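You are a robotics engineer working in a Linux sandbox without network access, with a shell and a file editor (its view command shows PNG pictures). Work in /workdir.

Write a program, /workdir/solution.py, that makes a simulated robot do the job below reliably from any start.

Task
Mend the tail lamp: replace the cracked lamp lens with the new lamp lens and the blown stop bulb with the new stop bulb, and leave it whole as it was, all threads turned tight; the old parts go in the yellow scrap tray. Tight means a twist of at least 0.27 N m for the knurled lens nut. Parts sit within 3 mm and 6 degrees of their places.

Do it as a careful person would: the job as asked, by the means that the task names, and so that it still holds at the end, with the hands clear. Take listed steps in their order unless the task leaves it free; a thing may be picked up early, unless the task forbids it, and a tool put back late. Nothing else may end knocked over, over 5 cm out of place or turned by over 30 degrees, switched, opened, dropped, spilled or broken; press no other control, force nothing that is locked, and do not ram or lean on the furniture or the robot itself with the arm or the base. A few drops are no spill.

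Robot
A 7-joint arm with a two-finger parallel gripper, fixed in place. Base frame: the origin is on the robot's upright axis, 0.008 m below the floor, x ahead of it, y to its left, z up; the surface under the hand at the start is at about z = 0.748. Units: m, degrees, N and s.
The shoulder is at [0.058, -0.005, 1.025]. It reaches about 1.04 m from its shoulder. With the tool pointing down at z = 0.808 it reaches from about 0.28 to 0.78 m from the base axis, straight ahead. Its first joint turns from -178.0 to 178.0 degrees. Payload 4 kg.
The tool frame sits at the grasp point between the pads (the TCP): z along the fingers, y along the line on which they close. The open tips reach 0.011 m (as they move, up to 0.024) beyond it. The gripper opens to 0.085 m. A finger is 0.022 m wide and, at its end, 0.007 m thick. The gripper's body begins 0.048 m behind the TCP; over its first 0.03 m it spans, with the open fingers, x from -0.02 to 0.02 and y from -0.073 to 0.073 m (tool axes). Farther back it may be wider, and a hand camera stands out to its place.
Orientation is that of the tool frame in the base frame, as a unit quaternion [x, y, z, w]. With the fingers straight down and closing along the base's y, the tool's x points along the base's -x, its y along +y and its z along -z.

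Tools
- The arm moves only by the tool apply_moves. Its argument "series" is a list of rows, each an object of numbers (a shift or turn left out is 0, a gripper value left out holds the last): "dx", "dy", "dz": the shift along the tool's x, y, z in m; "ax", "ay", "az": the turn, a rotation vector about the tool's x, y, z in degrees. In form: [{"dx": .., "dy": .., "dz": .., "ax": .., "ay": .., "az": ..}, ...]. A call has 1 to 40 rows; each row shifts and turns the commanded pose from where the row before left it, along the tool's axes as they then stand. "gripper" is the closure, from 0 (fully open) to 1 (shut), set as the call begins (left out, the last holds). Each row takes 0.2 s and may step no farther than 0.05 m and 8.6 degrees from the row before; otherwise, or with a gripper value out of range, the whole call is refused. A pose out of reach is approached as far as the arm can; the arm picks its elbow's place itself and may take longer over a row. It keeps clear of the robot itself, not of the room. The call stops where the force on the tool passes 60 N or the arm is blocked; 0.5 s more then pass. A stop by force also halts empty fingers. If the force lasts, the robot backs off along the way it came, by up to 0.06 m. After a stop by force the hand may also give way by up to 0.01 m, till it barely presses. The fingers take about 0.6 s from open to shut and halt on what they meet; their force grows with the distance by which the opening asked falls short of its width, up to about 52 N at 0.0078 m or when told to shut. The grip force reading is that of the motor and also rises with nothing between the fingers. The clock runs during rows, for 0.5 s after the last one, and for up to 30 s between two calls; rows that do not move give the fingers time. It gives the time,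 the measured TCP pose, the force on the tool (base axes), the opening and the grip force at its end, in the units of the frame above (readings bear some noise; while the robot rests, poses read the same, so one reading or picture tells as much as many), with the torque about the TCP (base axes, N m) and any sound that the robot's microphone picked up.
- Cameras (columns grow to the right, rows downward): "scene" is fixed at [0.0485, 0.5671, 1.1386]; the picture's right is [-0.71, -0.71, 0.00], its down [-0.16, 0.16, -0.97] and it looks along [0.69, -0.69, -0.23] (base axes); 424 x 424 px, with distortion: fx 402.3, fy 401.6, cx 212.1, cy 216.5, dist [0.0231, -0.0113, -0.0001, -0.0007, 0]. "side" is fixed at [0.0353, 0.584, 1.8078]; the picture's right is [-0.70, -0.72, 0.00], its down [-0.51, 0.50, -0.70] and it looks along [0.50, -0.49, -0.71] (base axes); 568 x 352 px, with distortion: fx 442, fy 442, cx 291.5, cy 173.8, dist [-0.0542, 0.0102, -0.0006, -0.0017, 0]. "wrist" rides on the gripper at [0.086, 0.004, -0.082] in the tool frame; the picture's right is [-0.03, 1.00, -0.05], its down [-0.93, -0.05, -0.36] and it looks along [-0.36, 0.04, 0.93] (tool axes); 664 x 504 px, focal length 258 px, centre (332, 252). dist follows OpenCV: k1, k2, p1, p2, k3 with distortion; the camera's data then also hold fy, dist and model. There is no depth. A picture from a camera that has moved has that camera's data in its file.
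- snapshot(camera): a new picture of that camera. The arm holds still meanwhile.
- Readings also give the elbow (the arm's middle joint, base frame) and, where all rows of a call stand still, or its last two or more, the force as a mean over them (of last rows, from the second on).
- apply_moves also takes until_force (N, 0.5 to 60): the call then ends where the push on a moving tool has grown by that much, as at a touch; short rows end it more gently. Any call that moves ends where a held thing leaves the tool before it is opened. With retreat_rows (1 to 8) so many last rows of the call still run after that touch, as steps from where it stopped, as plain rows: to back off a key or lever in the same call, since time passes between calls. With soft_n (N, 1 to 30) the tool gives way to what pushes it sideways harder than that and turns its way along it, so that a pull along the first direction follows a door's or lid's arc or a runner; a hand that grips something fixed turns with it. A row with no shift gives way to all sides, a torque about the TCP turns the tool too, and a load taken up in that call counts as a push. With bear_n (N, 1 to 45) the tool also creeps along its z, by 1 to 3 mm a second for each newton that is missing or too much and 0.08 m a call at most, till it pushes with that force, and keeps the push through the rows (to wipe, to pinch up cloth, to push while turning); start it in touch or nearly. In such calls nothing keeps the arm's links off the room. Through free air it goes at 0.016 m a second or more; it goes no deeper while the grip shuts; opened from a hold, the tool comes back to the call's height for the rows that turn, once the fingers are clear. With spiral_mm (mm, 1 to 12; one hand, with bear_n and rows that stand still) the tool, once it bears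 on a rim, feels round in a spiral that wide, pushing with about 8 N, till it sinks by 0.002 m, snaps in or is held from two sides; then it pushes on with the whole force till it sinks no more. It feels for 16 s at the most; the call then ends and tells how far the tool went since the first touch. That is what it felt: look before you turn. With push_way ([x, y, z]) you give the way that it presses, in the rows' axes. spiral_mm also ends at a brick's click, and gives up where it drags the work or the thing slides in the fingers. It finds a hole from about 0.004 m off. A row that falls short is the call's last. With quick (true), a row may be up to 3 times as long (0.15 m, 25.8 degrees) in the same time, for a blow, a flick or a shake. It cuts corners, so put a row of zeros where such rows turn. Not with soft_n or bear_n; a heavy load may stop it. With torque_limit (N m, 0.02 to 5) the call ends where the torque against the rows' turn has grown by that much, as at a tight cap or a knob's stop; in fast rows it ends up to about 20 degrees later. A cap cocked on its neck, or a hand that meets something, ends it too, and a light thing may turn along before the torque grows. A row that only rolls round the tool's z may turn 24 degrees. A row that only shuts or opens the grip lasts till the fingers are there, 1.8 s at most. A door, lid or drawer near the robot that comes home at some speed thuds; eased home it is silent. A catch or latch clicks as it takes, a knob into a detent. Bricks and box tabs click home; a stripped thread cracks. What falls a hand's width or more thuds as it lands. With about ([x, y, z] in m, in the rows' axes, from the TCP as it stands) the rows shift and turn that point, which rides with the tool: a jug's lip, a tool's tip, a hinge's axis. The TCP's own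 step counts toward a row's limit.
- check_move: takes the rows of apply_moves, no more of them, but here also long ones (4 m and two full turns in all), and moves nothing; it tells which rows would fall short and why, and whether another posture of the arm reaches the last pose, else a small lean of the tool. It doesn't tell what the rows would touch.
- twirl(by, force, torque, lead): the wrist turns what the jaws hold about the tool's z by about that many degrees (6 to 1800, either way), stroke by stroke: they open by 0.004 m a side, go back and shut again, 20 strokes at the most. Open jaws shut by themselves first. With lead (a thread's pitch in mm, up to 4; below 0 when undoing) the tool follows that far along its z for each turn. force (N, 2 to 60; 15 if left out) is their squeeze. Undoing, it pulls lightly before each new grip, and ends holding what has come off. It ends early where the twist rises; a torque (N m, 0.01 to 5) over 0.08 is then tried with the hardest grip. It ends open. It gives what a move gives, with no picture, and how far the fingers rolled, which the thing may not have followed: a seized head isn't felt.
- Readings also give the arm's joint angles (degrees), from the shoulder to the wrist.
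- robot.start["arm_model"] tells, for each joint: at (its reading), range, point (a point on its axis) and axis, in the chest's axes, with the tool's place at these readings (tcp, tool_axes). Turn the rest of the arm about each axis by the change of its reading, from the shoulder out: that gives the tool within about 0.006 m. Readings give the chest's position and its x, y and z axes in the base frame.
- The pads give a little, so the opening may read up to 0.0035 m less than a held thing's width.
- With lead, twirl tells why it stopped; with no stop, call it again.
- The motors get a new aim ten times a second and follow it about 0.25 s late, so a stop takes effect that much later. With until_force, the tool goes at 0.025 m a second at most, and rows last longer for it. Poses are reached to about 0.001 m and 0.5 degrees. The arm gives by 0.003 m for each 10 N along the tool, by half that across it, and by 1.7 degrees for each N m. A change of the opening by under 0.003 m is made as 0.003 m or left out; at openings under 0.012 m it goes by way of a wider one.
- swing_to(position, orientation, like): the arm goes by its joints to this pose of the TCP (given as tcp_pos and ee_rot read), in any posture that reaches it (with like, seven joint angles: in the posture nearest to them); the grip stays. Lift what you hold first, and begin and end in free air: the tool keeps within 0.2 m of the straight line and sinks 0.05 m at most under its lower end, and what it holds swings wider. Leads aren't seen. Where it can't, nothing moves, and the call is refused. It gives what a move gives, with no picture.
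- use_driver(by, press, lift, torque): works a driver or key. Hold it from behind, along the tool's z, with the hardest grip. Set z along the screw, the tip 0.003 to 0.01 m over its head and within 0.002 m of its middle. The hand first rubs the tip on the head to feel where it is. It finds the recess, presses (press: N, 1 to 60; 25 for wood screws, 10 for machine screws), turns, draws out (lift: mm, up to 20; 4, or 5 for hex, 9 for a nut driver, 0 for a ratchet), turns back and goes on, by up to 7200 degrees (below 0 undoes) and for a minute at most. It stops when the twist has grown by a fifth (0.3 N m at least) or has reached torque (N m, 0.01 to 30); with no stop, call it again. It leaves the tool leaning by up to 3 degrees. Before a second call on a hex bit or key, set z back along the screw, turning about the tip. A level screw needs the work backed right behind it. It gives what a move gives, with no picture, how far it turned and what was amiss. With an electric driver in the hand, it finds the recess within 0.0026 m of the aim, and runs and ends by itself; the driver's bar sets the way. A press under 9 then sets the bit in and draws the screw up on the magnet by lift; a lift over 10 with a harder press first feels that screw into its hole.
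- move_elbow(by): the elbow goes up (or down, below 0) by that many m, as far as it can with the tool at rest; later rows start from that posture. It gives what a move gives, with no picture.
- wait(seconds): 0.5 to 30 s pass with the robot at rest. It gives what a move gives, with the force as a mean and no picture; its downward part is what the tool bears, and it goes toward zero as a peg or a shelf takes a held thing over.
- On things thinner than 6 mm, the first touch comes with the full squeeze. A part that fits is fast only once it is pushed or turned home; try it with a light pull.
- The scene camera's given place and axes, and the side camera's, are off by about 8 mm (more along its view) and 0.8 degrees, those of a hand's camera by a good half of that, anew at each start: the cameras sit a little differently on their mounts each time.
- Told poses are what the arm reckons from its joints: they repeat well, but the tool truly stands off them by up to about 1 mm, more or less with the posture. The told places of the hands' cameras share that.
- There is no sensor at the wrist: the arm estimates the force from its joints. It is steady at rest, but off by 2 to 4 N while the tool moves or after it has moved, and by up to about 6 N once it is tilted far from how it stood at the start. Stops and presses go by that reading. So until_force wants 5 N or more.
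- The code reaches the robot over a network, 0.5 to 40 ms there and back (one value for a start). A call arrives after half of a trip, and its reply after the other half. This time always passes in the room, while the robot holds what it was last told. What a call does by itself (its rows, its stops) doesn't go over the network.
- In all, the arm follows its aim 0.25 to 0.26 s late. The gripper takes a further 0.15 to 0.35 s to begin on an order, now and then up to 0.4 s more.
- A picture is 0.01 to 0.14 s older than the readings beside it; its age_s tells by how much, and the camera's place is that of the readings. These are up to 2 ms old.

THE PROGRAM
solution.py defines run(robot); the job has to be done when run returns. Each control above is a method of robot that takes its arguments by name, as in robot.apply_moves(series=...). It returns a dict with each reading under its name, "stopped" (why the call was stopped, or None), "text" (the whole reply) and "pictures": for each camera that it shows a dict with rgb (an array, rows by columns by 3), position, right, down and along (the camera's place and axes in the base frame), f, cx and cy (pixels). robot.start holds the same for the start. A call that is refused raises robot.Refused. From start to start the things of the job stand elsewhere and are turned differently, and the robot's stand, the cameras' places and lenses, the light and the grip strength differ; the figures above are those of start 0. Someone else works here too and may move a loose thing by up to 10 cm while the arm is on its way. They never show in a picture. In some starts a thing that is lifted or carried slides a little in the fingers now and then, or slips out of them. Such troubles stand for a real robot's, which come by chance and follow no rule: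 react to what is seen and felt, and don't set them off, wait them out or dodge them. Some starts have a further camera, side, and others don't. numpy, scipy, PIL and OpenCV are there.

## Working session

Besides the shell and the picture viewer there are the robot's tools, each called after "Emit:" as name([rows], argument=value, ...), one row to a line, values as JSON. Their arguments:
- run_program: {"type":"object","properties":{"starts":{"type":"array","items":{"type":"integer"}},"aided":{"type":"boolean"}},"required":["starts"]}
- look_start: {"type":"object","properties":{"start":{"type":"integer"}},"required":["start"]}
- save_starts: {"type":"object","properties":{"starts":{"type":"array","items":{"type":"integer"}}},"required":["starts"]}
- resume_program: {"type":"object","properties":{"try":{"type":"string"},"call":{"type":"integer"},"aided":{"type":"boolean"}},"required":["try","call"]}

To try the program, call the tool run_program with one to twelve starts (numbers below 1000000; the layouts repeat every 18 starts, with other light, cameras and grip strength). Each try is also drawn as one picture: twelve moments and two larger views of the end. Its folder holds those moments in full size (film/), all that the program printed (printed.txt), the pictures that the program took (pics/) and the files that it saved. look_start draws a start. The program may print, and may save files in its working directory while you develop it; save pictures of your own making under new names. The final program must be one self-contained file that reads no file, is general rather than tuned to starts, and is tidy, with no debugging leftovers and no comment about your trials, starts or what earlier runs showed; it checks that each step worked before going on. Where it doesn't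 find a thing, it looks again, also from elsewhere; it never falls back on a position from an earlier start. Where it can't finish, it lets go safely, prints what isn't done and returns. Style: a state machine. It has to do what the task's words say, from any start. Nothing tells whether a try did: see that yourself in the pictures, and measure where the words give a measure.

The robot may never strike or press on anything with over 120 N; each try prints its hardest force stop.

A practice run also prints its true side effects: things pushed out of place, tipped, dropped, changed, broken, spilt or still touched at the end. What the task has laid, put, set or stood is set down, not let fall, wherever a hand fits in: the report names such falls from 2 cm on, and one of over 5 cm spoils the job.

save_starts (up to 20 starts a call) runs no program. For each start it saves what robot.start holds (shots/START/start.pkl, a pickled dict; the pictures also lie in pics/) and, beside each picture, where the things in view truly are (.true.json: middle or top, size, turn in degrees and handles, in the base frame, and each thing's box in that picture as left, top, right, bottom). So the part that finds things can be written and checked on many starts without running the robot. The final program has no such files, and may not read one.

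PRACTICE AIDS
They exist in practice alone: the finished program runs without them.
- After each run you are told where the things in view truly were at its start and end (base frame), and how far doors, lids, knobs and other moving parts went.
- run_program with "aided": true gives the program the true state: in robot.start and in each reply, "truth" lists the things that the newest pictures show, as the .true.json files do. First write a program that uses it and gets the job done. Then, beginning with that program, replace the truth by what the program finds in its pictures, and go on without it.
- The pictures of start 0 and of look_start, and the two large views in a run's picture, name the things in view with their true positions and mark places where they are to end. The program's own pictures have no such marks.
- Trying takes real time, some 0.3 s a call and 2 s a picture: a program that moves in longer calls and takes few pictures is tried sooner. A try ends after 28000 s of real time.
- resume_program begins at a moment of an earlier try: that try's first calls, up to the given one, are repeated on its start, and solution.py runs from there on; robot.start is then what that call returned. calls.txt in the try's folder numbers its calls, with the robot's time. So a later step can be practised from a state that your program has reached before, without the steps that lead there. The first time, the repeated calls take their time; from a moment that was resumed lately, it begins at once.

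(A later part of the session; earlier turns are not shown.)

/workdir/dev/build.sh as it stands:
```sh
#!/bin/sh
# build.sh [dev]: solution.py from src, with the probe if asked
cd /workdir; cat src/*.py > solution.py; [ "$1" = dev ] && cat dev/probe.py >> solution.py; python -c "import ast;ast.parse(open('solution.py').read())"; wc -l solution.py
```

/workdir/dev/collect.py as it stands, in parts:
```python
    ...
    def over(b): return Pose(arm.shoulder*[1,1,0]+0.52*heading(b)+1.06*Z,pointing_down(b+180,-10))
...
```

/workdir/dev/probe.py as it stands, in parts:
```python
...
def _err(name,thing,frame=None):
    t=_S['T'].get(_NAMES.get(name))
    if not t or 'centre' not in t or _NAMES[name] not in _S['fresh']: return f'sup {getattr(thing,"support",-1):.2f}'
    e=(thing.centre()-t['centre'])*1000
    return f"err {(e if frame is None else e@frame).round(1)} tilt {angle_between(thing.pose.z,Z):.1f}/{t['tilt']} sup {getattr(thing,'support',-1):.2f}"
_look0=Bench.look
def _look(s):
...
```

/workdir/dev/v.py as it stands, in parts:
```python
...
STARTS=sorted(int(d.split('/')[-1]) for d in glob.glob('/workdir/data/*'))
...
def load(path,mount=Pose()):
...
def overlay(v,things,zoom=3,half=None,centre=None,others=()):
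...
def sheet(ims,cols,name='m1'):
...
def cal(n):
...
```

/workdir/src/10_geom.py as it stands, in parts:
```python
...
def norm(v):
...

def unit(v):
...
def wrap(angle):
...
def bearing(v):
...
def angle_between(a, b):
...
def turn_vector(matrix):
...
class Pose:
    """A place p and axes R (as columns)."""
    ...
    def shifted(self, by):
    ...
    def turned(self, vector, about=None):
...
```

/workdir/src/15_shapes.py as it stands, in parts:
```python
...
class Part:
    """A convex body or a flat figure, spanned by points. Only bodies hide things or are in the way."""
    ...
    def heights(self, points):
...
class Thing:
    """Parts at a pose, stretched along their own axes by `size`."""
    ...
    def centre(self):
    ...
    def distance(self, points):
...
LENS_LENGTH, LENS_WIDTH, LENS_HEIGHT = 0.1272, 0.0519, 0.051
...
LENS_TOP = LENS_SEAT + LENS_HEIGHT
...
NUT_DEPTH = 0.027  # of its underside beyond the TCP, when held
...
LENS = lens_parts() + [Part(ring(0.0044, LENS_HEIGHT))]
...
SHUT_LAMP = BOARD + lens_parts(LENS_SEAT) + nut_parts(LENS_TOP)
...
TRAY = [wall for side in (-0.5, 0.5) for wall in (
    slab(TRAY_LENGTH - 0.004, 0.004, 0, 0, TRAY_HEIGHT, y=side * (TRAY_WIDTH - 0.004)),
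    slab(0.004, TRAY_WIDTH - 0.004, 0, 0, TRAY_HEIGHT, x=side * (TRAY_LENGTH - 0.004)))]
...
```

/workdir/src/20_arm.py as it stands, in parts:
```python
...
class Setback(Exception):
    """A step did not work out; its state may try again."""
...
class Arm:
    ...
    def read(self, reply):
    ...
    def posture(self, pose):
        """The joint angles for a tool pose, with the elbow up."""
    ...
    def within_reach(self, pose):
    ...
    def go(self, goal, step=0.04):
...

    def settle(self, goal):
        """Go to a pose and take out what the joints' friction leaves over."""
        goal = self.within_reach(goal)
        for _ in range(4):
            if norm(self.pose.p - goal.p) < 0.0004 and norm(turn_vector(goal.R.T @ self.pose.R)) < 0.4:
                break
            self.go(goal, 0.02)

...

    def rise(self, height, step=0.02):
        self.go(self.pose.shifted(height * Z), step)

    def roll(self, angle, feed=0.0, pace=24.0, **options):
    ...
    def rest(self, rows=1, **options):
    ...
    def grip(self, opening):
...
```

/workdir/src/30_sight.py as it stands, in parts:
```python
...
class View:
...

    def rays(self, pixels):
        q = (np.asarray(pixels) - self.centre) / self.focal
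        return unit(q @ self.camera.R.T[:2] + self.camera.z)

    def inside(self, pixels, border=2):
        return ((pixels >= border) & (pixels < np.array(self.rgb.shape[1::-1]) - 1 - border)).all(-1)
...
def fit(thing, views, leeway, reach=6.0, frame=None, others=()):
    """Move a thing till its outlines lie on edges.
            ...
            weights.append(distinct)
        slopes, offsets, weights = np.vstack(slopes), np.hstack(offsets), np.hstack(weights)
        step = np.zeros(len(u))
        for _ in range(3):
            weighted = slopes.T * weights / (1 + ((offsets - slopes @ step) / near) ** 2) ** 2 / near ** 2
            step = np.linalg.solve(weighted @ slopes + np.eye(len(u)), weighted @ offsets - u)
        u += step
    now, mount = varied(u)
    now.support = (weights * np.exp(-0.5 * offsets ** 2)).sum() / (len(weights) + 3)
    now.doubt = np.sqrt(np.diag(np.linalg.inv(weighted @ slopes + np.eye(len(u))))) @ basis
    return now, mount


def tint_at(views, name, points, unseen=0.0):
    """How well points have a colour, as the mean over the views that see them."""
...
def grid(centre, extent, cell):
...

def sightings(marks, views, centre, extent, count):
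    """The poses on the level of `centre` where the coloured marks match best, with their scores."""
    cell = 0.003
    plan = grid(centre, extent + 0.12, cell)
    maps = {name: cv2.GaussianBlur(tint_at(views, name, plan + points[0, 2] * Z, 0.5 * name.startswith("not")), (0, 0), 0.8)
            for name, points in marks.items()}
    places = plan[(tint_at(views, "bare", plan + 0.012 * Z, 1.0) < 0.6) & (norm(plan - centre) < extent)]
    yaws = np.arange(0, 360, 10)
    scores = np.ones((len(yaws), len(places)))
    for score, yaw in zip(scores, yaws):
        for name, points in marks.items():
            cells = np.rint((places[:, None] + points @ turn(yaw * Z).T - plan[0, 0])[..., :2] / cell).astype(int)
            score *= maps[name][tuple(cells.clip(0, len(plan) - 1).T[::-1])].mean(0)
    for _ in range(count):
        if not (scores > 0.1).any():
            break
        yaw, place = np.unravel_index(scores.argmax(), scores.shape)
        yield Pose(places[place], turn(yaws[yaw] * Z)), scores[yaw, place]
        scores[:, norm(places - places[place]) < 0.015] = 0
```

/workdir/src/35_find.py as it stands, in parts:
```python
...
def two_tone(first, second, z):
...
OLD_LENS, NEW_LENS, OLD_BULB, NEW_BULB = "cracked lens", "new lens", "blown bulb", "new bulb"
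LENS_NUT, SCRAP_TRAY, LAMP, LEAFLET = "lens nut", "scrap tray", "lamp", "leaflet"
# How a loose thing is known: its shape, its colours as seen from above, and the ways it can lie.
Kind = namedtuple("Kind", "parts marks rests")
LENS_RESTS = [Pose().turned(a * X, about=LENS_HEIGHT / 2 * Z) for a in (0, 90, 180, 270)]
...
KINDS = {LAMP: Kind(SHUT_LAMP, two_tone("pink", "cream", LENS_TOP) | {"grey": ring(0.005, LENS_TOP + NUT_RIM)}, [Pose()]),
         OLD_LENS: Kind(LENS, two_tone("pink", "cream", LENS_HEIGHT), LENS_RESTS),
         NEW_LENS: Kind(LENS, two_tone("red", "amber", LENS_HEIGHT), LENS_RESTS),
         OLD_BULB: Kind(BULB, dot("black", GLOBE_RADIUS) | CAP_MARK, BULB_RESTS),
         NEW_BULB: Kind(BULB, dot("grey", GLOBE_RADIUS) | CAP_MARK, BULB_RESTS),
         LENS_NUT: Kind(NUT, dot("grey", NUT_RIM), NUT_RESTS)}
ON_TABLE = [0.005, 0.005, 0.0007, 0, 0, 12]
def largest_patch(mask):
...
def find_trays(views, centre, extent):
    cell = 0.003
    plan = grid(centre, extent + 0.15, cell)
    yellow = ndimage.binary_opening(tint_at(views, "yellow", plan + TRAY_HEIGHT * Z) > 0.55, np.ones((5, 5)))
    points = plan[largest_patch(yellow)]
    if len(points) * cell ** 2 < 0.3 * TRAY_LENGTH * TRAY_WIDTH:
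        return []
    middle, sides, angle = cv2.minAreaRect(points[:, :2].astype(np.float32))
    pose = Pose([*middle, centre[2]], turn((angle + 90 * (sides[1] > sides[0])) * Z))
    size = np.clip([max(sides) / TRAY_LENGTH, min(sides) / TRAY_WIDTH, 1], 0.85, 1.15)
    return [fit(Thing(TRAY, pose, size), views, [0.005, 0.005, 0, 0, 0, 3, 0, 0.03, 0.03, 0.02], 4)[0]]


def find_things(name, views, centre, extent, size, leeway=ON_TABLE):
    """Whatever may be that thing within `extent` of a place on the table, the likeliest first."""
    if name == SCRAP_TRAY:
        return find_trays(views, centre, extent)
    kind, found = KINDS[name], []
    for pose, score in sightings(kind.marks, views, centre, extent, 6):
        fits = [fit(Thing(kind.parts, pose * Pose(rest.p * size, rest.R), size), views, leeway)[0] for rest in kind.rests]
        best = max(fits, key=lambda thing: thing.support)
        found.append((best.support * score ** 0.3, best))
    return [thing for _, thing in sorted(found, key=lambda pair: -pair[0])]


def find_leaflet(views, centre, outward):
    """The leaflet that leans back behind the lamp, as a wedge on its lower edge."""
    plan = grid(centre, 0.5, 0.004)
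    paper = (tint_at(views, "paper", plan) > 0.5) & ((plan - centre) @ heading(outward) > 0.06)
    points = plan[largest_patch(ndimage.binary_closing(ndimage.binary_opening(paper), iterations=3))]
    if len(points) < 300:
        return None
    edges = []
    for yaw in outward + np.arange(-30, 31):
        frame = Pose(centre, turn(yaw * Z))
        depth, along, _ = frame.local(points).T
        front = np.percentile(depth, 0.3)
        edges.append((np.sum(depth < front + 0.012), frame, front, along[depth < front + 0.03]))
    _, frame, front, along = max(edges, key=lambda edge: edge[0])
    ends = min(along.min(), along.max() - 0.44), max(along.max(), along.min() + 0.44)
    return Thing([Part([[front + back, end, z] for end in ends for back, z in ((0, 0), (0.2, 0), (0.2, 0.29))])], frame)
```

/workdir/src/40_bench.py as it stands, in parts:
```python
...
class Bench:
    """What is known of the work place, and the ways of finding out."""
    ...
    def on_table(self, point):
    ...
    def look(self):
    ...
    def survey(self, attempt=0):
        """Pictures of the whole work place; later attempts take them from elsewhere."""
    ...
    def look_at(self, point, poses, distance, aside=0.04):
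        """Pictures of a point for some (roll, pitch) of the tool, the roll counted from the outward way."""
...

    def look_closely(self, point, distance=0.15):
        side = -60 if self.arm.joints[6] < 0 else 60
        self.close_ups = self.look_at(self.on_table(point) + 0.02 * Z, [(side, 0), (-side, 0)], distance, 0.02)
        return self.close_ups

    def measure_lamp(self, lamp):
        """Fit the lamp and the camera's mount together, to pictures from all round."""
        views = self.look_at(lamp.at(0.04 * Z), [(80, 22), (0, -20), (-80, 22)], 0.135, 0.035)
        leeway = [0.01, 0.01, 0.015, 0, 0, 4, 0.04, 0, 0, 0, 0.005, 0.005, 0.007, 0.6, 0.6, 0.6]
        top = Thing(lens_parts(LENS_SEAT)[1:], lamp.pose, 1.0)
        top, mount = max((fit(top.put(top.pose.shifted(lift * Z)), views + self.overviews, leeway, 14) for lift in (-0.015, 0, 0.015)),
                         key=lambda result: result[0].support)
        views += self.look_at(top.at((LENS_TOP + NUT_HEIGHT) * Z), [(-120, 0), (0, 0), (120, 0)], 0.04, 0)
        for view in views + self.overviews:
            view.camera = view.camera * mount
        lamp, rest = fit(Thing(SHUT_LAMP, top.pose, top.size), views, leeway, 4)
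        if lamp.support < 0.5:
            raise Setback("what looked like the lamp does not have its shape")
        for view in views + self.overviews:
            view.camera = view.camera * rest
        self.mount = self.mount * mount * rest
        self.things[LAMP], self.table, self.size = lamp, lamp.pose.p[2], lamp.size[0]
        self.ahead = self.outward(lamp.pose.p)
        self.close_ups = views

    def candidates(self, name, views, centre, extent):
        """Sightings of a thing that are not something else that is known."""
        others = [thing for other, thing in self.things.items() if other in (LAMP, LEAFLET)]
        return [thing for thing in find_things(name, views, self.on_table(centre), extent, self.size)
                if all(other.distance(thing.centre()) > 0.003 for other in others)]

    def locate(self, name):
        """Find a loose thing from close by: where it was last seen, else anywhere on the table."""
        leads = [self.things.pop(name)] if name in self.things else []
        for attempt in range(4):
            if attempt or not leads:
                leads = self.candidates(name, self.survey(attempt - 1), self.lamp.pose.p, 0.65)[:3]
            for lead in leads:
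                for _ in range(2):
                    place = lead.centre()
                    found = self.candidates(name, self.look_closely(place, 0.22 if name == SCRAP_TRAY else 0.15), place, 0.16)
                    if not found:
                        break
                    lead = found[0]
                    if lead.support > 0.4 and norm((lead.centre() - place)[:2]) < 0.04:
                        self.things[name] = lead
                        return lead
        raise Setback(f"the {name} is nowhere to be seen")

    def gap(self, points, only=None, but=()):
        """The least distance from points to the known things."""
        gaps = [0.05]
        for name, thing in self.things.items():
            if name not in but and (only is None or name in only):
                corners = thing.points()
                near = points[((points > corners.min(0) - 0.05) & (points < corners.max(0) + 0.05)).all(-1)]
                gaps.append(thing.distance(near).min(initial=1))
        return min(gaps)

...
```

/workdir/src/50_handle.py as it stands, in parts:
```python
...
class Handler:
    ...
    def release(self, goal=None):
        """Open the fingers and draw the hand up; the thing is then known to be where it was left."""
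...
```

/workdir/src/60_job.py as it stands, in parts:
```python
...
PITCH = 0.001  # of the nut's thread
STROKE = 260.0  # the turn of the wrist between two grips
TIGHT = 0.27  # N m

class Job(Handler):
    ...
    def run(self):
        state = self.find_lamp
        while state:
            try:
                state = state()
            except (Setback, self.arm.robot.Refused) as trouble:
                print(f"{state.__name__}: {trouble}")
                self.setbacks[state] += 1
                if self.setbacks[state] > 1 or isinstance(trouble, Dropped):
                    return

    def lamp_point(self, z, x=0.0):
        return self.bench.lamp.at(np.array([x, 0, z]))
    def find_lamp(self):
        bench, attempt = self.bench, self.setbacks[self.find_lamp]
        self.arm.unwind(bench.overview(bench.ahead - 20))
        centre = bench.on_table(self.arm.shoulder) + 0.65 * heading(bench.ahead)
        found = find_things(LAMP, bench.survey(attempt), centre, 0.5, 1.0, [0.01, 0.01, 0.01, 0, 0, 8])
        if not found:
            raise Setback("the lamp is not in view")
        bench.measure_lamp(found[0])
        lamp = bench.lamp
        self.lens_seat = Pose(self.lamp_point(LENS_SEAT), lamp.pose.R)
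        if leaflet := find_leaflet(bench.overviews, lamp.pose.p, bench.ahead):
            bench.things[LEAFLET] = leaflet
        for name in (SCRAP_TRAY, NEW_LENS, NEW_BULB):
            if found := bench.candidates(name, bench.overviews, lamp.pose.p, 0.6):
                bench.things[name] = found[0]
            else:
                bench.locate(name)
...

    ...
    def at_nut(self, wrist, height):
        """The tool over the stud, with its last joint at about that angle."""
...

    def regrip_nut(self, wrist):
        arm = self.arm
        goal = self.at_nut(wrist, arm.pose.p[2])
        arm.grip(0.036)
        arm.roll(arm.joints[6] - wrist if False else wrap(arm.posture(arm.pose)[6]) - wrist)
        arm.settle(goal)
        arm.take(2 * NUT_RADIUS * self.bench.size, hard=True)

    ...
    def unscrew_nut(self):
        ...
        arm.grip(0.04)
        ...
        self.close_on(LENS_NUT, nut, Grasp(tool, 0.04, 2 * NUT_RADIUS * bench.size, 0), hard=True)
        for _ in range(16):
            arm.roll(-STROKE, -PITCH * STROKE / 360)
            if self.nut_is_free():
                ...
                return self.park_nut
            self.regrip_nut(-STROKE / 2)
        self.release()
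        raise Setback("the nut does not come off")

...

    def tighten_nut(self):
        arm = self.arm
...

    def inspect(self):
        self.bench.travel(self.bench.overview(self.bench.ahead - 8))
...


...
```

```bash
cd /workdir && cat > dev/t4.py <<'EOF'
exec(open('/workdir/dev/v.py').read())
ims=[]
for n in STARTS:
    lamp,s,m=cal(n); s=np.mean(s)
    vs=[load(f'/workdir/data/{n}/x_{c}',m) for c in ('l0','l1')]
    c=np.array(vs[1].T['new lamp lens']['centre'])
    sg=list(sightings(KINDS[NEW_LENS].marks,vs,np.array([*c[:2],lamp.p[2]]),0.05,6))
    f=find_things(NEW_LENS,vs,np.array([*c[:2],lamp.p[2]]),0.05,s)
    print(n,[round(x[1],2) for x in sg[:3]],[(((t.centre()-c)*1000).round(1).tolist(),round(angle_between(t.pose.z,Z)),round(t.support,2)) for t in f[:2]])
    if not f or norm(f[0].centre()-c)>0.003: ims+=[overlay(v,f[:1] or [Thing(LENS,Pose(c-0.025*Z))],330) for v in vs]
sheet(ims,4)
EOF
python dev/t4.py | sed 's/np.float64//g'
```

```text
0 [(0.32), (0.24), (0.22)] [([-0.4, 0.2, 0.0], 0, (0.88)), ([-4.1, 3.0, 0.6], 90, (0.73))]
1 [(0.5), (0.3), (0.3)] [([-0.5, 0.4, -0.3], 180, (0.91)), ([-9.6, -6.6, 0.6], 90, (0.68))]
2 [(0.32), (0.26), (0.21)] [([-0.5, -1.7, 0.3], 180, (0.84)), ([6.9, -10.8, 1.5], 90, (0.63))]
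4 [(0.34), (0.29), (0.24)] [([-0.1, -0.8, -0.9], 0, (0.85)), ([-2.7, -4.7, -0.4], 90, (0.75))]
5 [(0.17), (0.14), (0.14)] [([0.4, -0.9, -0.7], 0, (0.87)), ([0.4, -1.0, -0.7], 180, (0.89))]
6 [(0.16), (0.16), (0.14)] [([1.3, -3.5, 0.8], 90, (0.75)), ([-16.8, -46.5, -0.5], 180, (0.25))]
7 [(0.15), (0.11)] [([0.3, 1.0, -0.4], 180, (0.93)), ([9.5, -3.6, -0.7], 180, (0.18))]
8 [(0.19), (0.16), (0.13)] [([-0.6, 0.0, 0.1], 0, (0.79)), ([-0.8, -4.4, 0.8], 90, (0.74))]
9 [(0.49), (0.33), (0.29)] [([0.1, -1.2, -3.1], 180, (0.8)), ([0.1, -1.3, -3.1], 180, (0.8))]
10 [] []
11 [(0.38), (0.26), (0.23)] [([-0.4, 0.3, -1.2], 0, (0.86)), ([-0.4, 0.3, -1.1], 0, (0.86))]
12 [(0.22), (0.14), (0.12)] [([-0.1, -0.6, -0.4], 180, (0.84)), ([31.8, -29.8, 0.5], 90, (0.28))]
13 [(0.53), (0.38), (0.35)] [([-0.3, -0.7, 0.6], 0, (0.87)), ([-0.3, -0.7, 0.5], 0, (0.83))]
14 [(0.14)] [([-2.8, 6.1, 1.1], 90, (0.73))]
15 [(0.22), (0.13), (0.13)] [([0.9, -0.4, -0.5], 0, (0.84)), ([22.8, -19.7, 0.7], 90, (0.65))]
17 [(0.19), (0.13), (0.12)] [([4.4, -5.7, 0.2], 90, (0.7)), ([-2.1, 5.1, 0.3], 90, (0.72))]
18 [(0.4), (0.26), (0.26)] [([0.0, -0.2, -0.9], 180, (0.87)), ([-3.5, 2.6, -0.1], 90, (0.77))]
21 [(0.18), (0.13)] [([-0.2, -0.1, -0.3], 180, (0.91)), ([21.0, 0.1, -0.3], 0, (0.14))]
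23 [(0.31), (0.25), (0.23)] [([0.2, -0.2, -0.7], 180, (0.9)), ([0.2, -0.2, -0.7], 180, (0.9))]
```

View /workdir/pics/m1.png

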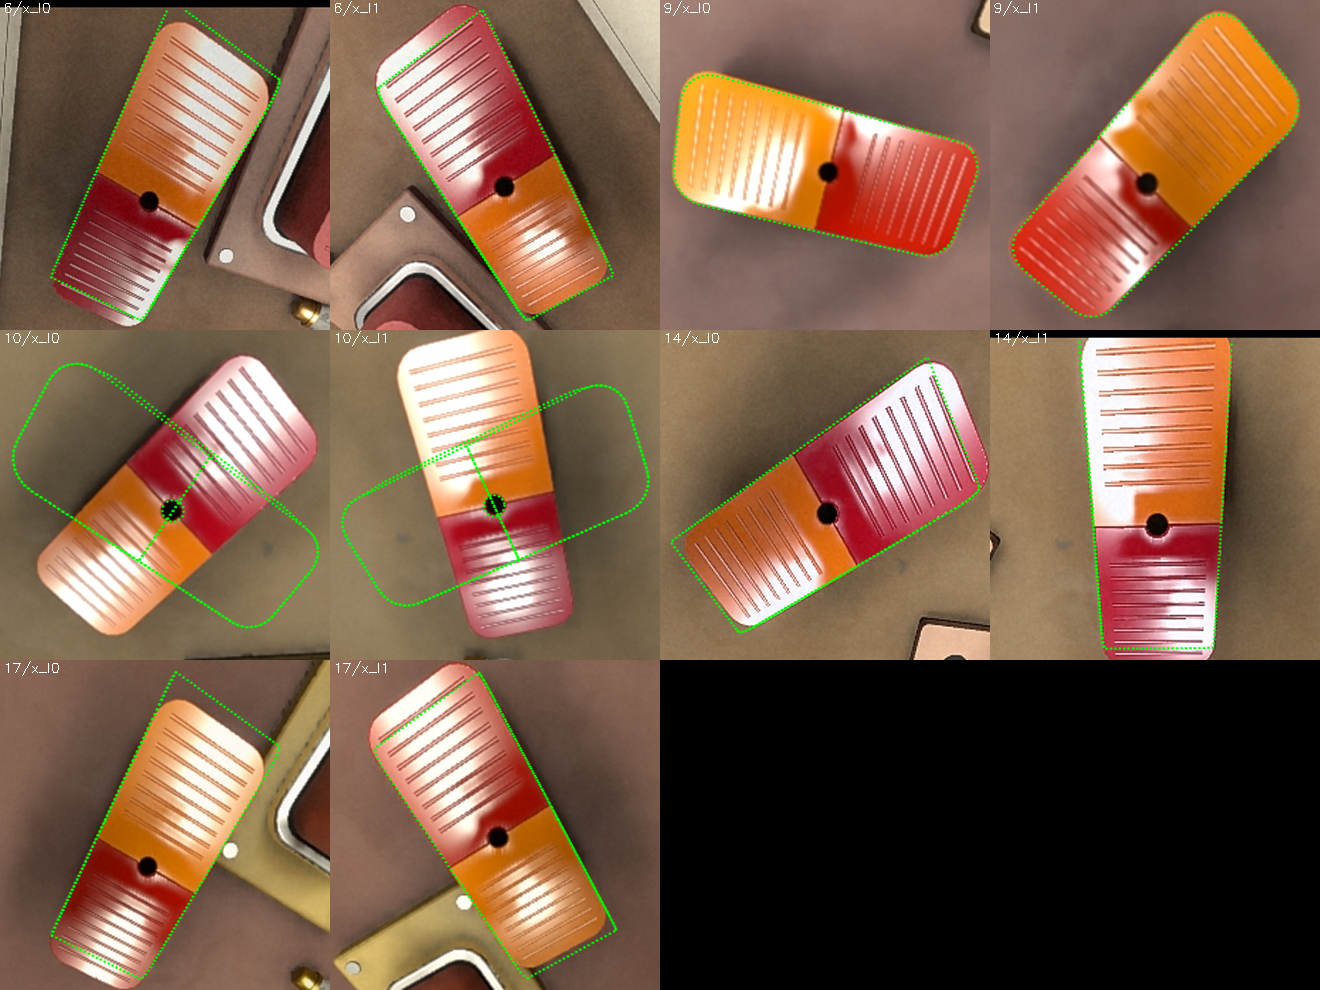

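```bash
cd /workdir && cat > dev/ed.py <<'EOF'
def sub(path,*pairs):
    path='/workdir/'+path; s=open(path).read()
    for a,b in zip(pairs[::2],pairs[1::2]):
        assert s.count(a)==1,(s.count(a),a[:80])
        s=s.replace(a,b)
    open(path,'w').write(s)
def between(path,start,end,new):
    path='/workdir/'+path; s=open(path).read()
    assert s.count(start)==1,(s.count(start),start)
    i=s.index(start); j=len(s) if end is None else s.index(end,i+1)
    open(path,'w').write(s[:i]+new+s[j:])
EOF
python - <<'EOF'
exec(open('/workdir/dev/ed.py').read())
sub('src/30_sight.py',
'''    def rays(self, pixels):
        q = (np.asarray(pixels) - self.centre) / self.focal
        return unit(q @ self.camera.R.T[:2] + self.camera.z)

''','',
'''    now.support = (weights * np.exp(-0.5 * offsets ** 2)).sum() / (len(weights) + 3)
    now.doubt = np.sqrt(np.diag(np.linalg.inv(weighted @ slopes + np.eye(len(u))))) @ basis
''','''    now.support = (weights * np.exp(-0.5 * offsets ** 2)).sum() / (len(weights) + 3)
    now.evidence = now.support ** 2 * len(weights)
''')
between('src/30_sight.py','def sightings(','    yaws =','''def sightings(marks, views, centre, extent, possible, count=5):
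    """The poses on the level of `centre` where the coloured marks match best, with their scores."""
    cell = 0.003
    plan = grid(centre, extent + 0.12, cell)
    maps = {name: cv2.GaussianBlur(tint_at(views, name, plan + points[0, 2] * Z, 0.5 * name.startswith("not")), (0, 0), 0.8)
            for name, points in marks.items()}
    places = plan[(tint_at(views, "bare", plan + 0.012 * Z, 1.0) < 0.6) & (norm(plan - centre) < extent)]
    places = places[possible(places)]
''')
between('src/35_find.py','def find_things(','def find_leaflet','''def find_things(name, views, centre, extent, size, possible=lambda places: slice(None), leeway=ON_TABLE):
    """Whatever may be that thing within `extent` of a place on the table, the likeliest first."""
    if name == SCRAP_TRAY:
        return find_trays(views, centre, extent)
    kind, found = KINDS[name], []
    for pose, score in sightings(kind.marks, views, centre, extent, possible):
        if any(thing.support > 0.6 and norm((thing.centre() - pose.p)[:2]) < 0.03 for thing in found):
            continue
        starts = [pose * Pose(rest.p * size + slip * X, rest.R) for rest in kind.rests for slip in kind.slips]
        best = max((fit(Thing(kind.parts, start, size), views, leeway)[0] for start in starts), key=lambda thing: thing.evidence)
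        best.score = score
        found.append(best)
    return sorted(found, key=lambda thing: -thing.support * thing.score ** 0.5)


''')
sub('src/35_find.py','"parts marks rests")','"parts marks rests slips", defaults=[[0]])',
'two_tone("pink", "cream", LENS_HEIGHT), LENS_RESTS)','two_tone("pink", "cream", LENS_HEIGHT), LENS_RESTS, [0, -0.006, 0.006])',
'two_tone("red", "amber", LENS_HEIGHT), LENS_RESTS)','two_tone("red", "amber", LENS_HEIGHT), LENS_RESTS, [0, -0.006, 0.006])')
between('src/40_bench.py','    def look_closely(','    def measure_lamp','''    def look_closely(self, point, distance):
        side = -80 if self.arm.joints[6] < 0 else 80
        self.close_ups = self.look_at(self.on_table(point) + 0.02 * Z, [(side, 18), (0, 0), (-side, 18)], distance, 0.02)
        return self.close_ups

''')
between('src/40_bench.py','    def candidates(','    def gap(','''    def candidates(self, name, views, centre, extent):
        """Sightings of a thing that are over the table and are not something else that is known."""
        plan = grid(self.lamp.pose.p, 0.7, 0.01)
        bare = ndimage.binary_opening(tint_at(self.overviews + views, "bare", plan) > 0.3)
        top = plan[bare & largest_patch(ndimage.binary_dilation(bare, iterations=2))]
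        table = Part(top - Z, top + Z, self.lamp.points())
        others = [thing for other, thing in self.things.items() if other in (LAMP, LEAFLET, OLD_LENS, OLD_BULB)]

        def possible(places):
            clear = [other.distance(places + 0.012 * Z) > 0.003 for other in others]
            return np.all([table.heights(places).max(-1) < 0, *clear], axis=0)

        return find_things(name, views, self.on_table(centre), extent, self.size, possible)

    def locate(self, name):
        """Find a loose thing from close by: where it was last seen, else anywhere on the table."""
        leads = [self.things.pop(name)] if name in self.things else []
        for attempt in range(4):
            if attempt or not leads:
                leads = self.candidates(name, self.survey(attempt - 1), self.lamp.pose.p, 0.65)[:2]
            for lead in leads:
                for _ in range(2):
                    place = lead.centre()
                    views = self.look_closely(place, 0.11 + 0.45 * norm(np.ptp(lead.points(), axis=0)))
                    if not (found := self.candidates(name, views, place, 0.14)):
                        break
                    lead = found[0]
                    if lead.support * lead.score ** 0.5 > 0.22 and norm((lead.centre() - place)[:2]) < 0.04:
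                        self.things[name] = lead
                        return lead
        raise Setback(f"the {name} is nowhere to be seen")

''')
sub('src/35_find.py','''    return [fit(Thing(TRAY, pose, size), views, [0.005, 0.005, 0, 0, 0, 3, 0, 0.03, 0.03, 0.02], 4)[0]]
''','''    tray, _ = fit(Thing(TRAY, pose, size), views, [0.005, 0.005, 0, 0, 0, 3, 0, 0.03, 0.03, 0.02], 4)
    tray.score = 1.0
    return [tray]
''')
sub('src/60_job.py','centre, 0.5, 1.0, [0.01','centre, 0.5, 1.0, leeway=[0.01',
'''        arm.roll(arm.joints[6] - wrist if False else wrap(arm.posture(arm.pose)[6]) - wrist)
        arm.settle(goal)
''','''        arm.roll(arm.posture(arm.pose)[6] - wrist)
        arm.settle(goal, 0.001)
''',
'''        goal = self.at_nut(wrist, arm.pose.p[2])
        arm.grip(0.036)
''','''        goal = self.at_nut(wrist, self.lamp_point(LENS_TOP)[2] + NUT_DEPTH + lift)
''','def regrip_nut(self, wrist):','def regrip_nut(self, wrist, lift):',
'''        for _ in range(16):
            arm.roll(-STROKE''','''        for strokes in range(1, 17):
            arm.roll(-STROKE''',
'''            self.regrip_nut(-STROKE / 2)
''','''            arm.grip(0.036)
            self.regrip_nut(-STROKE / 2, min(strokes * PITCH * STROKE / 360, THREAD))
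''',
'TIGHT = 0.27','THREAD = 0.0055  # how far the nut goes onto the stud\nTIGHT = 0.27',
'''                if self.setbacks[state] > 1 or isinstance(trouble, Dropped):
''','''                if self.setbacks[state] > 1 or isinstance(trouble, Dropped):
                    self.bench.look()
                    self.bench.look_closely(self.arm.pose.p, 0.2)
''')
between('src/60_job.py','    def tighten_nut(','    def inspect','''    def turn_nut(self, angle, lift, pace):
        """One stroke to the right; gives the twist that the nut held at its end."""
        arm = self.arm
        self.regrip_nut(angle / 2, lift)
        arm.roll(angle, PITCH * angle / 360, pace, torque_limit=0.45)
        twist = arm.twist
        arm.grip(0.036)
        return twist - arm.twist

    def tighten_nut(self):
        self.arm.grip(0.036)
        for strokes in range(1, 16):
            twist = self.turn_nut(STROKE, max(THREAD - strokes * PITCH * STROKE / 360, 0.001), 20)
            print("stroke", twist)
            if twist > 0.15:
                twists = [self.turn_nut(24, 0, 4) for _ in range(2)]
                print("twists", twists)
                if min(twists) > TIGHT:
                    self.release()
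                    return self.inspect
        raise Setback("the nut does not come tight")

''')
between('src/20_arm.py','    def settle(','    def rise','''    def settle(self, goal, tolerance=0.0006):
        """Go to a pose and take out what the joints' friction leaves over."""
        goal = self.within_reach(goal)
        for _ in range(4):
            shift, by = goal.p - self.pose.p, turn_vector(goal.R @ self.pose.R.T)
            if norm(shift) < tolerance and norm(by) < 900 * tolerance:
                break
            share = 1.0 if norm(shift) > 0.002 or norm(by) > 2 else 0.7
            self.go(self.pose.shifted(share * shift).turned(share * by), 0.02)

''')
sub('dev/probe.py','''sup {getattr(thing,'support',-1):.2f}"
_look0''','''sup {getattr(thing,'support',-1):.2f} sc {getattr(thing,'score',-1):.2f}"
_look0''')
EOF
dev/build.sh dev; cat > dev/t4.py <<'EOF'
exec(open('/workdir/dev/v.py').read())
for n in STARTS:
    lamp,s,m=cal(n); s=np.mean(s)
    vs=[load(f'/workdir/data/{n}/x_{c}',m) for c in ('o0','o1','o2')]
    b=Bench.__new__(Bench); b.things={LAMP:Thing(SHUT_LAMP,lamp,s)}; b.table=lamp.p[2]; b.size=s; b.overviews=vs
    if l:=find_leaflet(vs,lamp.p,bearing(lamp.p-[0.058,0,0])): b.things[LEAFLET]=l
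    t0=time.time(); out=[]
    for name,tn in ((NEW_LENS,'new lamp lens'),(NEW_BULB,'new stop bulb'),(LENS_NUT,'new stop bulb')):
        c=np.array(vs[2].T[tn]['centre'])
        f=b.candidates(name,vs,lamp.p,0.6)
        out.append(' '.join('%.0f/%.0f/%.2f/%.2f'%(norm(t.centre()-c)*1000,angle_between(t.pose.z,Z),t.support,t.score) for t in f[:3]))
    print(n,' | '.join(out),'%.1fs'%(time.time()-t0))
EOF
python dev/t4.py
```

```text
1358 solution.py
0 1/0/0.84/0.95 | 2/81/0.53/0.52 385/81/0.12/0.12 | 7/0/0.54/0.93 419/0/0.26/0.55 477/0/0.19/0.54 3.3s
1 2/0/0.81/0.57 20/90/0.42/0.46 23/0/0.44/0.36 | 1/81/0.41/0.54 218/81/0.23/0.27 206/81/0.18/0.14 | 4/0/0.52/0.69 554/0/0.20/0.42 457/0/0.15/0.41 4.5s
2 2/0/0.89/0.92 | 2/81/0.56/0.71 13/81/0.27/0.18 6/81/0.21/0.19 | 5/0/0.52/0.88 409/0/0.12/0.49 647/0/0.10/0.53 3.2s
4 1/0/0.84/0.85 | 3/81/0.52/0.71 342/81/0.25/0.34 347/81/0.11/0.43 | 6/0/0.51/0.91 252/0/0.11/0.53 347/0/0.08/0.50 3.3s
5 1/0/0.85/0.87 | 1/81/0.50/0.66 70/81/0.22/0.37 58/81/0.16/0.27 | 10/0/0.50/0.87 123/0/0.32/0.52 172/0/0.31/0.53 2.9s
6 1/0/0.83/0.52 1/0/0.53/0.74 16/0/0.28/0.52 | 1/81/0.54/0.72 | 7/0/0.55/0.89 357/0/0.25/0.49 351/0/0.18/0.45 4.0s
7 1/0/0.88/0.97 | 2/81/0.55/0.46 271/81/0.22/0.21 268/81/0.17/0.17 | 5/0/0.52/0.91 288/0/0.25/0.54 269/0/0.21/0.52 3.0s
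8 1/0/0.83/0.38 | 1/81/0.39/0.67 80/81/0.21/0.39 68/81/0.13/0.21 | 6/0/0.47/0.87 450/0/0.20/0.51 79/0/0.17/0.45 2.7s
9 1/0/0.88/0.82 | 2/81/0.49/0.57 307/81/0.25/0.18 299/81/0.23/0.16 | 4/0/0.48/0.94 352/0/0.26/0.53 401/0/0.20/0.55 3.3s
10 1/0/0.85/0.91 | 1/81/0.43/0.62 7/81/0.21/0.12 | 6/0/0.46/0.85 165/0/0.14/0.47 540/0/0.11/0.45 2.6s
11 1/0/0.89/0.95 | 2/81/0.55/0.69 93/81/0.31/0.41 75/81/0.14/0.27 | 4/0/0.60/0.93 321/0/0.25/0.52 450/0/0.22/0.55 2.7s
12 1/0/0.86/0.95 49/0/0.26/0.55 | 1/81/0.50/0.48 356/81/0.21/0.40 332/81/0.10/0.33 | 6/0/0.47/0.90 264/0/0.23/0.51 284/0/0.22/0.46 4.0s
13 0/0/0.90/0.92 | 1/81/0.50/0.60 254/81/0.36/0.28 257/81/0.14/0.29 | 5/0/0.55/0.91 346/0/0.25/0.65 263/0/0.22/0.53 2.5s
14 2/0/0.86/0.55 | 1/81/0.51/0.62 8/81/0.20/0.15 | 6/0/0.49/0.92 298/0/0.21/0.59 301/0/0.19/0.41 2.3s
15 1/180/0.90/0.46 19/180/0.23/0.37 19/180/0.23/0.28 | 1/81/0.53/0.46 8/81/0.24/0.13 | 4/0/0.50/0.86 177/0/0.31/0.52 108/0/0.28/0.53 3.9s
17 1/0/0.82/0.97 | 1/81/0.51/0.66 | 5/0/0.55/0.76 345/0/0.18/0.48 317/0/0.14/0.50 2.5s
18 1/0/0.85/0.96 | 1/81/0.56/0.66 361/81/0.20/0.22 357/81/0.14/0.19 | 5/0/0.52/0.84 374/0/0.24/0.47 215/0/0.22/0.47 2.7s
21 1/0/0.89/0.96 | 1/81/0.53/0.58 375/81/0.29/0.31 373/81/0.21/0.29 | 5/0/0.56/0.89 339/0/0.27/0.56 344/0/0.15/0.50 3.2s
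23 1/0/0.85/0.92 | 2/81/0.45/0.65 73/81/0.21/0.36 62/81/0.16/0.27 | 5/0/0.44/0.85 174/0/0.31/0.52 152/0/0.31/0.52 3.6s
```

```bash
cd /workdir && python - <<'EOF'
exec(open('/workdir/dev/ed.py').read())
sub('src/40_bench.py','if other in (LAMP, LEAFLET, OLD_LENS, OLD_BULB)]','if other not in (name, SCRAP_TRAY)]')
EOF
dev/build.sh dev; cat > dev/rep.py <<'EOF'
import sys,glob,re
# rep.py run [pattern]: the notable lines of each try of a run
pat=sys.argv[2] if len(sys.argv)>2 else 'EXC|LAMP|END'
for d in sorted(glob.glob(f'/workdir/runs/{sys.argv[1]}*'),key=lambda d:int(re.findall(r'\d+',d)[-1])):
    try: L=open(d+'/log.txt').read().splitlines()
    except Exception: continue
    print('##',d.split('/')[-1])
    for l in L:
        if re.search(pat,l): print(re.sub(r'\s+',' ',l)[:int(sys.argv[3]) if len(sys.argv)>3 else 190])
EOF
```

```text
1358 solution.py
```

Emit:
run_program(starts=[38,39,40,41,42,43], aided=true)

```text
start 38: the program ran to its end; ended at 603 s after 397 calls; force stops 0; side effects: none; picture: runs/019_start38/film.png
truly, at the start (base frame, m): new lamp lens middle [0.391, 0.265, 0.768], turned -51.0 degrees; new stop bulb middle [0.657, 0.248, 0.753], turned -26.0 degrees; knurled lens nut middle [0.561, 0.457, 0.833], turned -41.0 degrees; cracked lamp lens middle [0.561, 0.457, 0.799], turned -41.0 degrees; yellow scrap tray top [0.771, 0.28, 0.748], turned -57.0 degrees
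truly, at the end (base frame, m): new lamp lens middle [0.561, 0.458, 0.799], turned -41.0 degrees; new stop bulb middle [0.536, 0.479, 0.8], turned 118.0 degrees; knurled lens nut middle [0.561, 0.457, 0.833], turned -151.0 degrees; cracked lamp lens middle [0.739, 0.276, 0.772], turned -58.0 degrees; yellow scrap tray top [0.771, 0.28, 0.748], turned -57.0 degrees; leaflet middle [0.748, 0.651, 0.867], turned -28.0 degrees; yellow scrap tray middle [0.771, 0.28, 0.76], turned -57.0 degrees; bulb holder block middle [0.366, 0.537, 0.749], turned -88.0 degrees
stroke -0.018688920595148942
stroke 0.009730248678887499
stroke -0.070115821362916
stroke 0.09981522852759381
stroke 0.0006044276634372952
stroke 0.19053932150104785
twists [-0.22961371193297353, -0.6102113924274318]
stroke -0.5093268980270226
stroke -0.610417882199939
stroke -0.5195483039531441
stroke -0.23664688407744078
stroke -0.41890201065517574
stroke -0.5705126307311018
stroke -0.478253377772239
stroke -0.6193248034050638
stroke -0.5615134732057379
tighten_nut: the nut does not come tight
stroke -0.5607810564226166
stroke -0.8404368316898081
stroke -0.45076287494793027
stroke -0.1746859835067812
stroke -0.4720079630025722
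stroke -0.5199781305192203
stroke -0.590207242120343
stroke -0.5408069538967957
stroke -0.7993137304978523
stroke -0.521109064871294
stroke -0.5608152449539279
stroke -0.4913098542800976
stroke -0.5056797544358221
stroke -0.5910712801299719
stroke -0.3216209739386925
tighten_nut: the nut does not come tight

start 39: the program ran to its end; ended at 355 s after 228 calls; force stops 0; side effects: none; picture: runs/019_start39/film.png
truly, at the start (base frame, m): new lamp lens middle [0.811, 0.03, 0.755], turned -90.0 degrees; new stop bulb middle [0.535, -0.021, 0.74], turned -159.0 degrees; knurled lens nut middle [0.679, -0.151, 0.821], turned -104.0 degrees; cracked lamp lens middle [0.679, -0.151, 0.787], turned -104.0 degrees; yellow scrap tray top [0.618, -0.407, 0.735], turned -89.0 degrees; yellow scrap tray middle [0.618, -0.407, 0.747], turned -89.0 degrees; bulb holder block middle [0.655, 0.041, 0.754], turned -80.0 degrees
truly, at the end (base frame, m): new lamp lens middle [0.678, -0.151, 0.787], turned -104.0 degrees; new stop bulb middle [0.687, -0.118, 0.787], turned 105.0 degrees; knurled lens nut middle [0.472, -0.221, 0.742], turned 63.0 degrees; cracked lamp lens middle [0.619, -0.395, 0.759], turned 152.0 degrees; blown stop bulb middle [0.592, -0.471, 0.754], turned 107.0 degrees; yellow scrap tray top [0.618, -0.407, 0.735], turned -89.0 degrees; yellow scrap tray middle [0.618, -0.407, 0.747], turned -89.0 degrees; bulb holder block middle [0.655, 0.041, 0.754], turned -80.0 degrees; leaflet middle [0.93, -0.287, 0.859], turned -97.0 degrees
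start_nut: it slipped out of the fingers

start 40: the program ran to its end; ended at 652 s after 424 calls; force stops 0; side effects: none; picture: runs/019_start40/film.png
truly, at the start (base frame, m): new lamp lens middle [0.751, 0.14, 0.775], turned -122.0 degrees; new stop bulb middle [0.59, -0.131, 0.76], turned -87.0 degrees; knurled lens nut middle [0.723, -0.072, 0.842], turned -78.0 degrees; cracked lamp lens middle [0.723, -0.072, 0.807], turned -78.0 degrees; yellow scrap tray top [0.779, -0.333, 0.753], turned -91.0 degrees; yellow scrap tray middle [0.779, -0.333, 0.763], turned -91.0 degrees
truly, at the end (base frame, m): new lamp lens middle [0.723, -0.072, 0.807], turned -78.0 degrees; new stop bulb middle [0.716, -0.038, 0.808], turned -93.0 degrees; knurled lens nut middle [0.723, -0.072, 0.842], turned -80.0 degrees; cracked lamp lens middle [0.774, -0.328, 0.778], turned 149.0 degrees; blown stop bulb middle [0.734, -0.373, 0.772], turned -110.0 degrees; yellow scrap tray top [0.779, -0.334, 0.753], turned -91.0 degrees; leaflet middle [0.996, -0.038, 0.878], turned -79.0 degrees; yellow scrap tray middle [0.779, -0.334, 0.763], turned -91.0 degrees; bulb holder block middle [0.598, 0.196, 0.755], turned -28.0 degrees
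stroke -0.14982946755441345
stroke 0.16998533914967062
twists [-0.029960258301032355, 2.6114232256579245e-05]
stroke 0.030129103278511912
stroke 0.08031857273009421
stroke 0.10000000000000003
stroke -0.010208055804506143
stroke -0.06016704754707023
stroke 0.00986620105428752
stroke -0.2100089412790788
stroke -0.3698916350763438
stroke -0.760214896445745
stroke -0.7204732371491284
stroke -0.4896899607076718
stroke -0.6005968330468683
stroke -0.6804986973749461
tighten_nut: the nut does not come tight
stroke -0.42052946930369267
stroke -0.5499533443604593
stroke -0.5607383753702672
stroke -0.7197485038324022
stroke -0.5103302517986472
stroke -0.5400681498184264
stroke -0.5202951009602513
stroke -0.6314464725702178
stroke -0.4404511493048942
stroke -0.569371774953686
stroke -0.5893415502981187
stroke -0.6097077652380122
stroke -0.6183556518813901
stroke -0.4801503260972705
stroke -0.4797066787532434
tighten_nut: the nut does not come tight

start 41: the program ran to its end; ended at 657 s after 425 calls; force stops 0; side effects: none; picture: runs/019_start41/film.png
truly, at the start (base frame, m): new lamp lens middle [0.418, 0.59, 0.767], turned 162.0 degrees; new stop bulb middle [0.584, 0.481, 0.752], turned -10.0 degrees; knurled lens nut middle [0.622, 0.306, 0.835], turned -52.0 degrees; cracked lamp lens middle [0.622, 0.306, 0.8], turned -52.0 degrees; yellow scrap tray top [0.796, 0.1, 0.745], turned -38.0 degrees
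truly, at the end (base frame, m): new lamp lens middle [0.622, 0.307, 0.8], turned -52.0 degrees; new stop bulb middle [0.6, 0.334, 0.8], turned 92.0 degrees; knurled lens nut middle [0.622, 0.306, 0.835], turned 109.0 degrees; cracked lamp lens middle [0.752, 0.138, 0.771], turned -129.0 degrees; yellow scrap tray top [0.797, 0.1, 0.745], turned -39.0 degrees; leaflet middle [0.758, 0.525, 0.876], turned -41.0 degrees; yellow scrap tray middle [0.797, 0.1, 0.757], turned -39.0 degrees; bulb holder block middle [0.449, 0.432, 0.747], turned 130.0 degrees
seat_lens: the lens does not go down on its gasket
stroke -0.040114496938338254
stroke -0.07887927344798804
stroke -0.049521478274964635
stroke 0.09000569162117297
stroke -4.061204290185111e-05
stroke 0.049862106583126745
stroke -0.629086699866472
stroke -0.7204233128679065
stroke -0.9400101095849382
stroke -0.7591934191545087
stroke -0.6491355103526416
stroke -0.3378777947608385
stroke -0.9107046985958224
stroke -0.7109969077068554
stroke -0.7797832345859822
tighten_nut: the nut does not come tight
stroke -0.2986223038778436
stroke -0.6477189791227269
stroke -0.3594186179518463
stroke -0.7814598648605291
stroke -0.8119219959427937
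stroke -0.44817567692561355
stroke -0.5055728945250224
stroke -0.36923639368906525
stroke -0.5690000340471881
stroke -0.7012414424989686
stroke -0.6581917745148887
stroke -0.7612343698220349
stroke -0.49222151690224497
stroke -0.8040196173897203
stroke -0.7436349212458455
tighten_nut: the nut does not come tight

start 42: the program ran to its end; ended at 609 s after 414 calls; force stops 0; side effects: none; picture: runs/019_start42/film.png
truly, at the start (base frame, m): new lamp lens middle [0.706, 0.336, 0.761], turned -63.0 degrees; new stop bulb middle [0.577, 0.29, 0.746], turned -29.0 degrees; knurled lens nut middle [0.674, 0.226, 0.83], turned -52.0 degrees; cracked lamp lens middle [0.674, 0.226, 0.795], turned -52.0 degrees; yellow scrap tray top [0.866, 0.021, 0.74], turned -47.0 degrees; bulb holder block middle [0.463, 0.411, 0.742], turned -101.0 degrees
truly, at the end (base frame, m): new lamp lens middle [0.674, 0.227, 0.795], turned -53.0 degrees; new stop bulb middle [0.653, 0.254, 0.795], turned 85.0 degrees; knurled lens nut middle [0.674, 0.226, 0.83], turned -17.0 degrees; cracked lamp lens middle [0.837, 0.012, 0.766], turned 134.0 degrees; blown stop bulb middle [0.85, 0.093, 0.75], turned -93.0 degrees; leaflet middle [0.851, 0.444, 0.879], turned -50.0 degrees; yellow scrap tray middle [0.866, 0.021, 0.751], turned -47.0 degrees; bulb holder block middle [0.463, 0.411, 0.742], turned -101.0 degrees
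stroke -0.11016055810845621
stroke -0.08974417324646988
stroke -0.029185061459248596
stroke -0.037864252851169726
stroke -0.06673664352617535
stroke 0.07207556974418025
stroke -0.27989780250936724
stroke -0.49426081849363734
stroke -0.5103358559135517
stroke -0.4577992958833161
stroke -0.5230116360580443
stroke -0.5762631334892045
stroke -0.3698399129445688
stroke -0.48968728592503674
stroke -0.5003571068112709
tighten_nut: the nut does not come tight
stroke -0.33909381860470406
stroke -0.6206290696136365
stroke -0.5378886848101971
stroke -0.48119817960051575
stroke -0.5896311101243059
stroke -0.2292637735074807
stroke -0.4203464170628657
stroke -0.3795802894465975
stroke -0.49933772877664223
stroke -0.4096331928350112
stroke -0.5799999999999998
stroke -0.43057210883645514
stroke -0.3596988493327035
stroke -0.42889868867884184
stroke -0.6203694185653829
tighten_nut: the nut does not come tight

start 43: the program ran to its end; ended at 657 s after 447 calls; force stops 0; side effects: none; picture: runs/019_start43/film.png
truly, at the start (base frame, m): new lamp lens middle [0.753, -0.134, 0.762], turned 71.0 degrees; new stop bulb middle [0.557, -0.32, 0.747], turned -147.0 degrees; knurled lens nut middle [0.642, -0.246, 0.831], turned -97.0 degrees; cracked lamp lens middle [0.642, -0.246, 0.796], turned -97.0 degrees; yellow scrap tray top [0.639, -0.496, 0.74], turned -102.0 degrees; yellow scrap tray middle [0.639, -0.496, 0.752], turned -102.0 degrees
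truly, at the end (base frame, m): new lamp lens middle [0.642, -0.246, 0.796], turned -97.0 degrees; new stop bulb middle [0.646, -0.211, 0.796], turned 38.0 degrees; knurled lens nut middle [0.642, -0.246, 0.831], turned -120.0 degrees; cracked lamp lens middle [0.611, -0.473, 0.767], turned -103.0 degrees; blown stop bulb middle [0.687, -0.462, 0.76], turned 160.0 degrees; yellow scrap tray top [0.639, -0.496, 0.74], turned -102.0 degrees; yellow scrap tray middle [0.639, -0.496, 0.752], turned -102.0 degrees; leaflet middle [0.909, -0.399, 0.863], turned -89.0 degrees; bulb holder block middle [0.569, -0.001, 0.743], turned -56.0 degrees
fetch_nut: the lens nut is no longer where it was
stroke 0.04967255295832673
stroke -0.0006753459476106644
stroke -0.09016185720161239
stroke 0.06948378073168884
stroke -0.04010832972334301
stroke 0.0302174195781668
stroke 0.0696646122800548
stroke -0.4100000000000001
stroke -0.06999506858792698
stroke 0.041082627065676634
stroke 0.039924392852888124
stroke -0.07094239129237975
stroke -0.03956350100072528
stroke 0.008069171697768038
stroke -0.11026753659382726
tighten_nut: the nut does not come tight
stroke -0.060569804900861945
stroke 0.030581785123569766
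stroke 0.019410001222615894
stroke -0.040211122644269695
stroke -0.07838031471890702
stroke 0.018969019354774158
stroke 0.0001462265912527405
stroke -0.07816268007054841
stroke -0.009961471757056438
stroke 0.10940657266243044
stroke -0.019641821880976823
stroke -0.12043886227136834
stroke -0.019512177557287028
stroke -0.08916400916835003
stroke -0.029722996395555576
tighten_nut: the nut does not come tight
```

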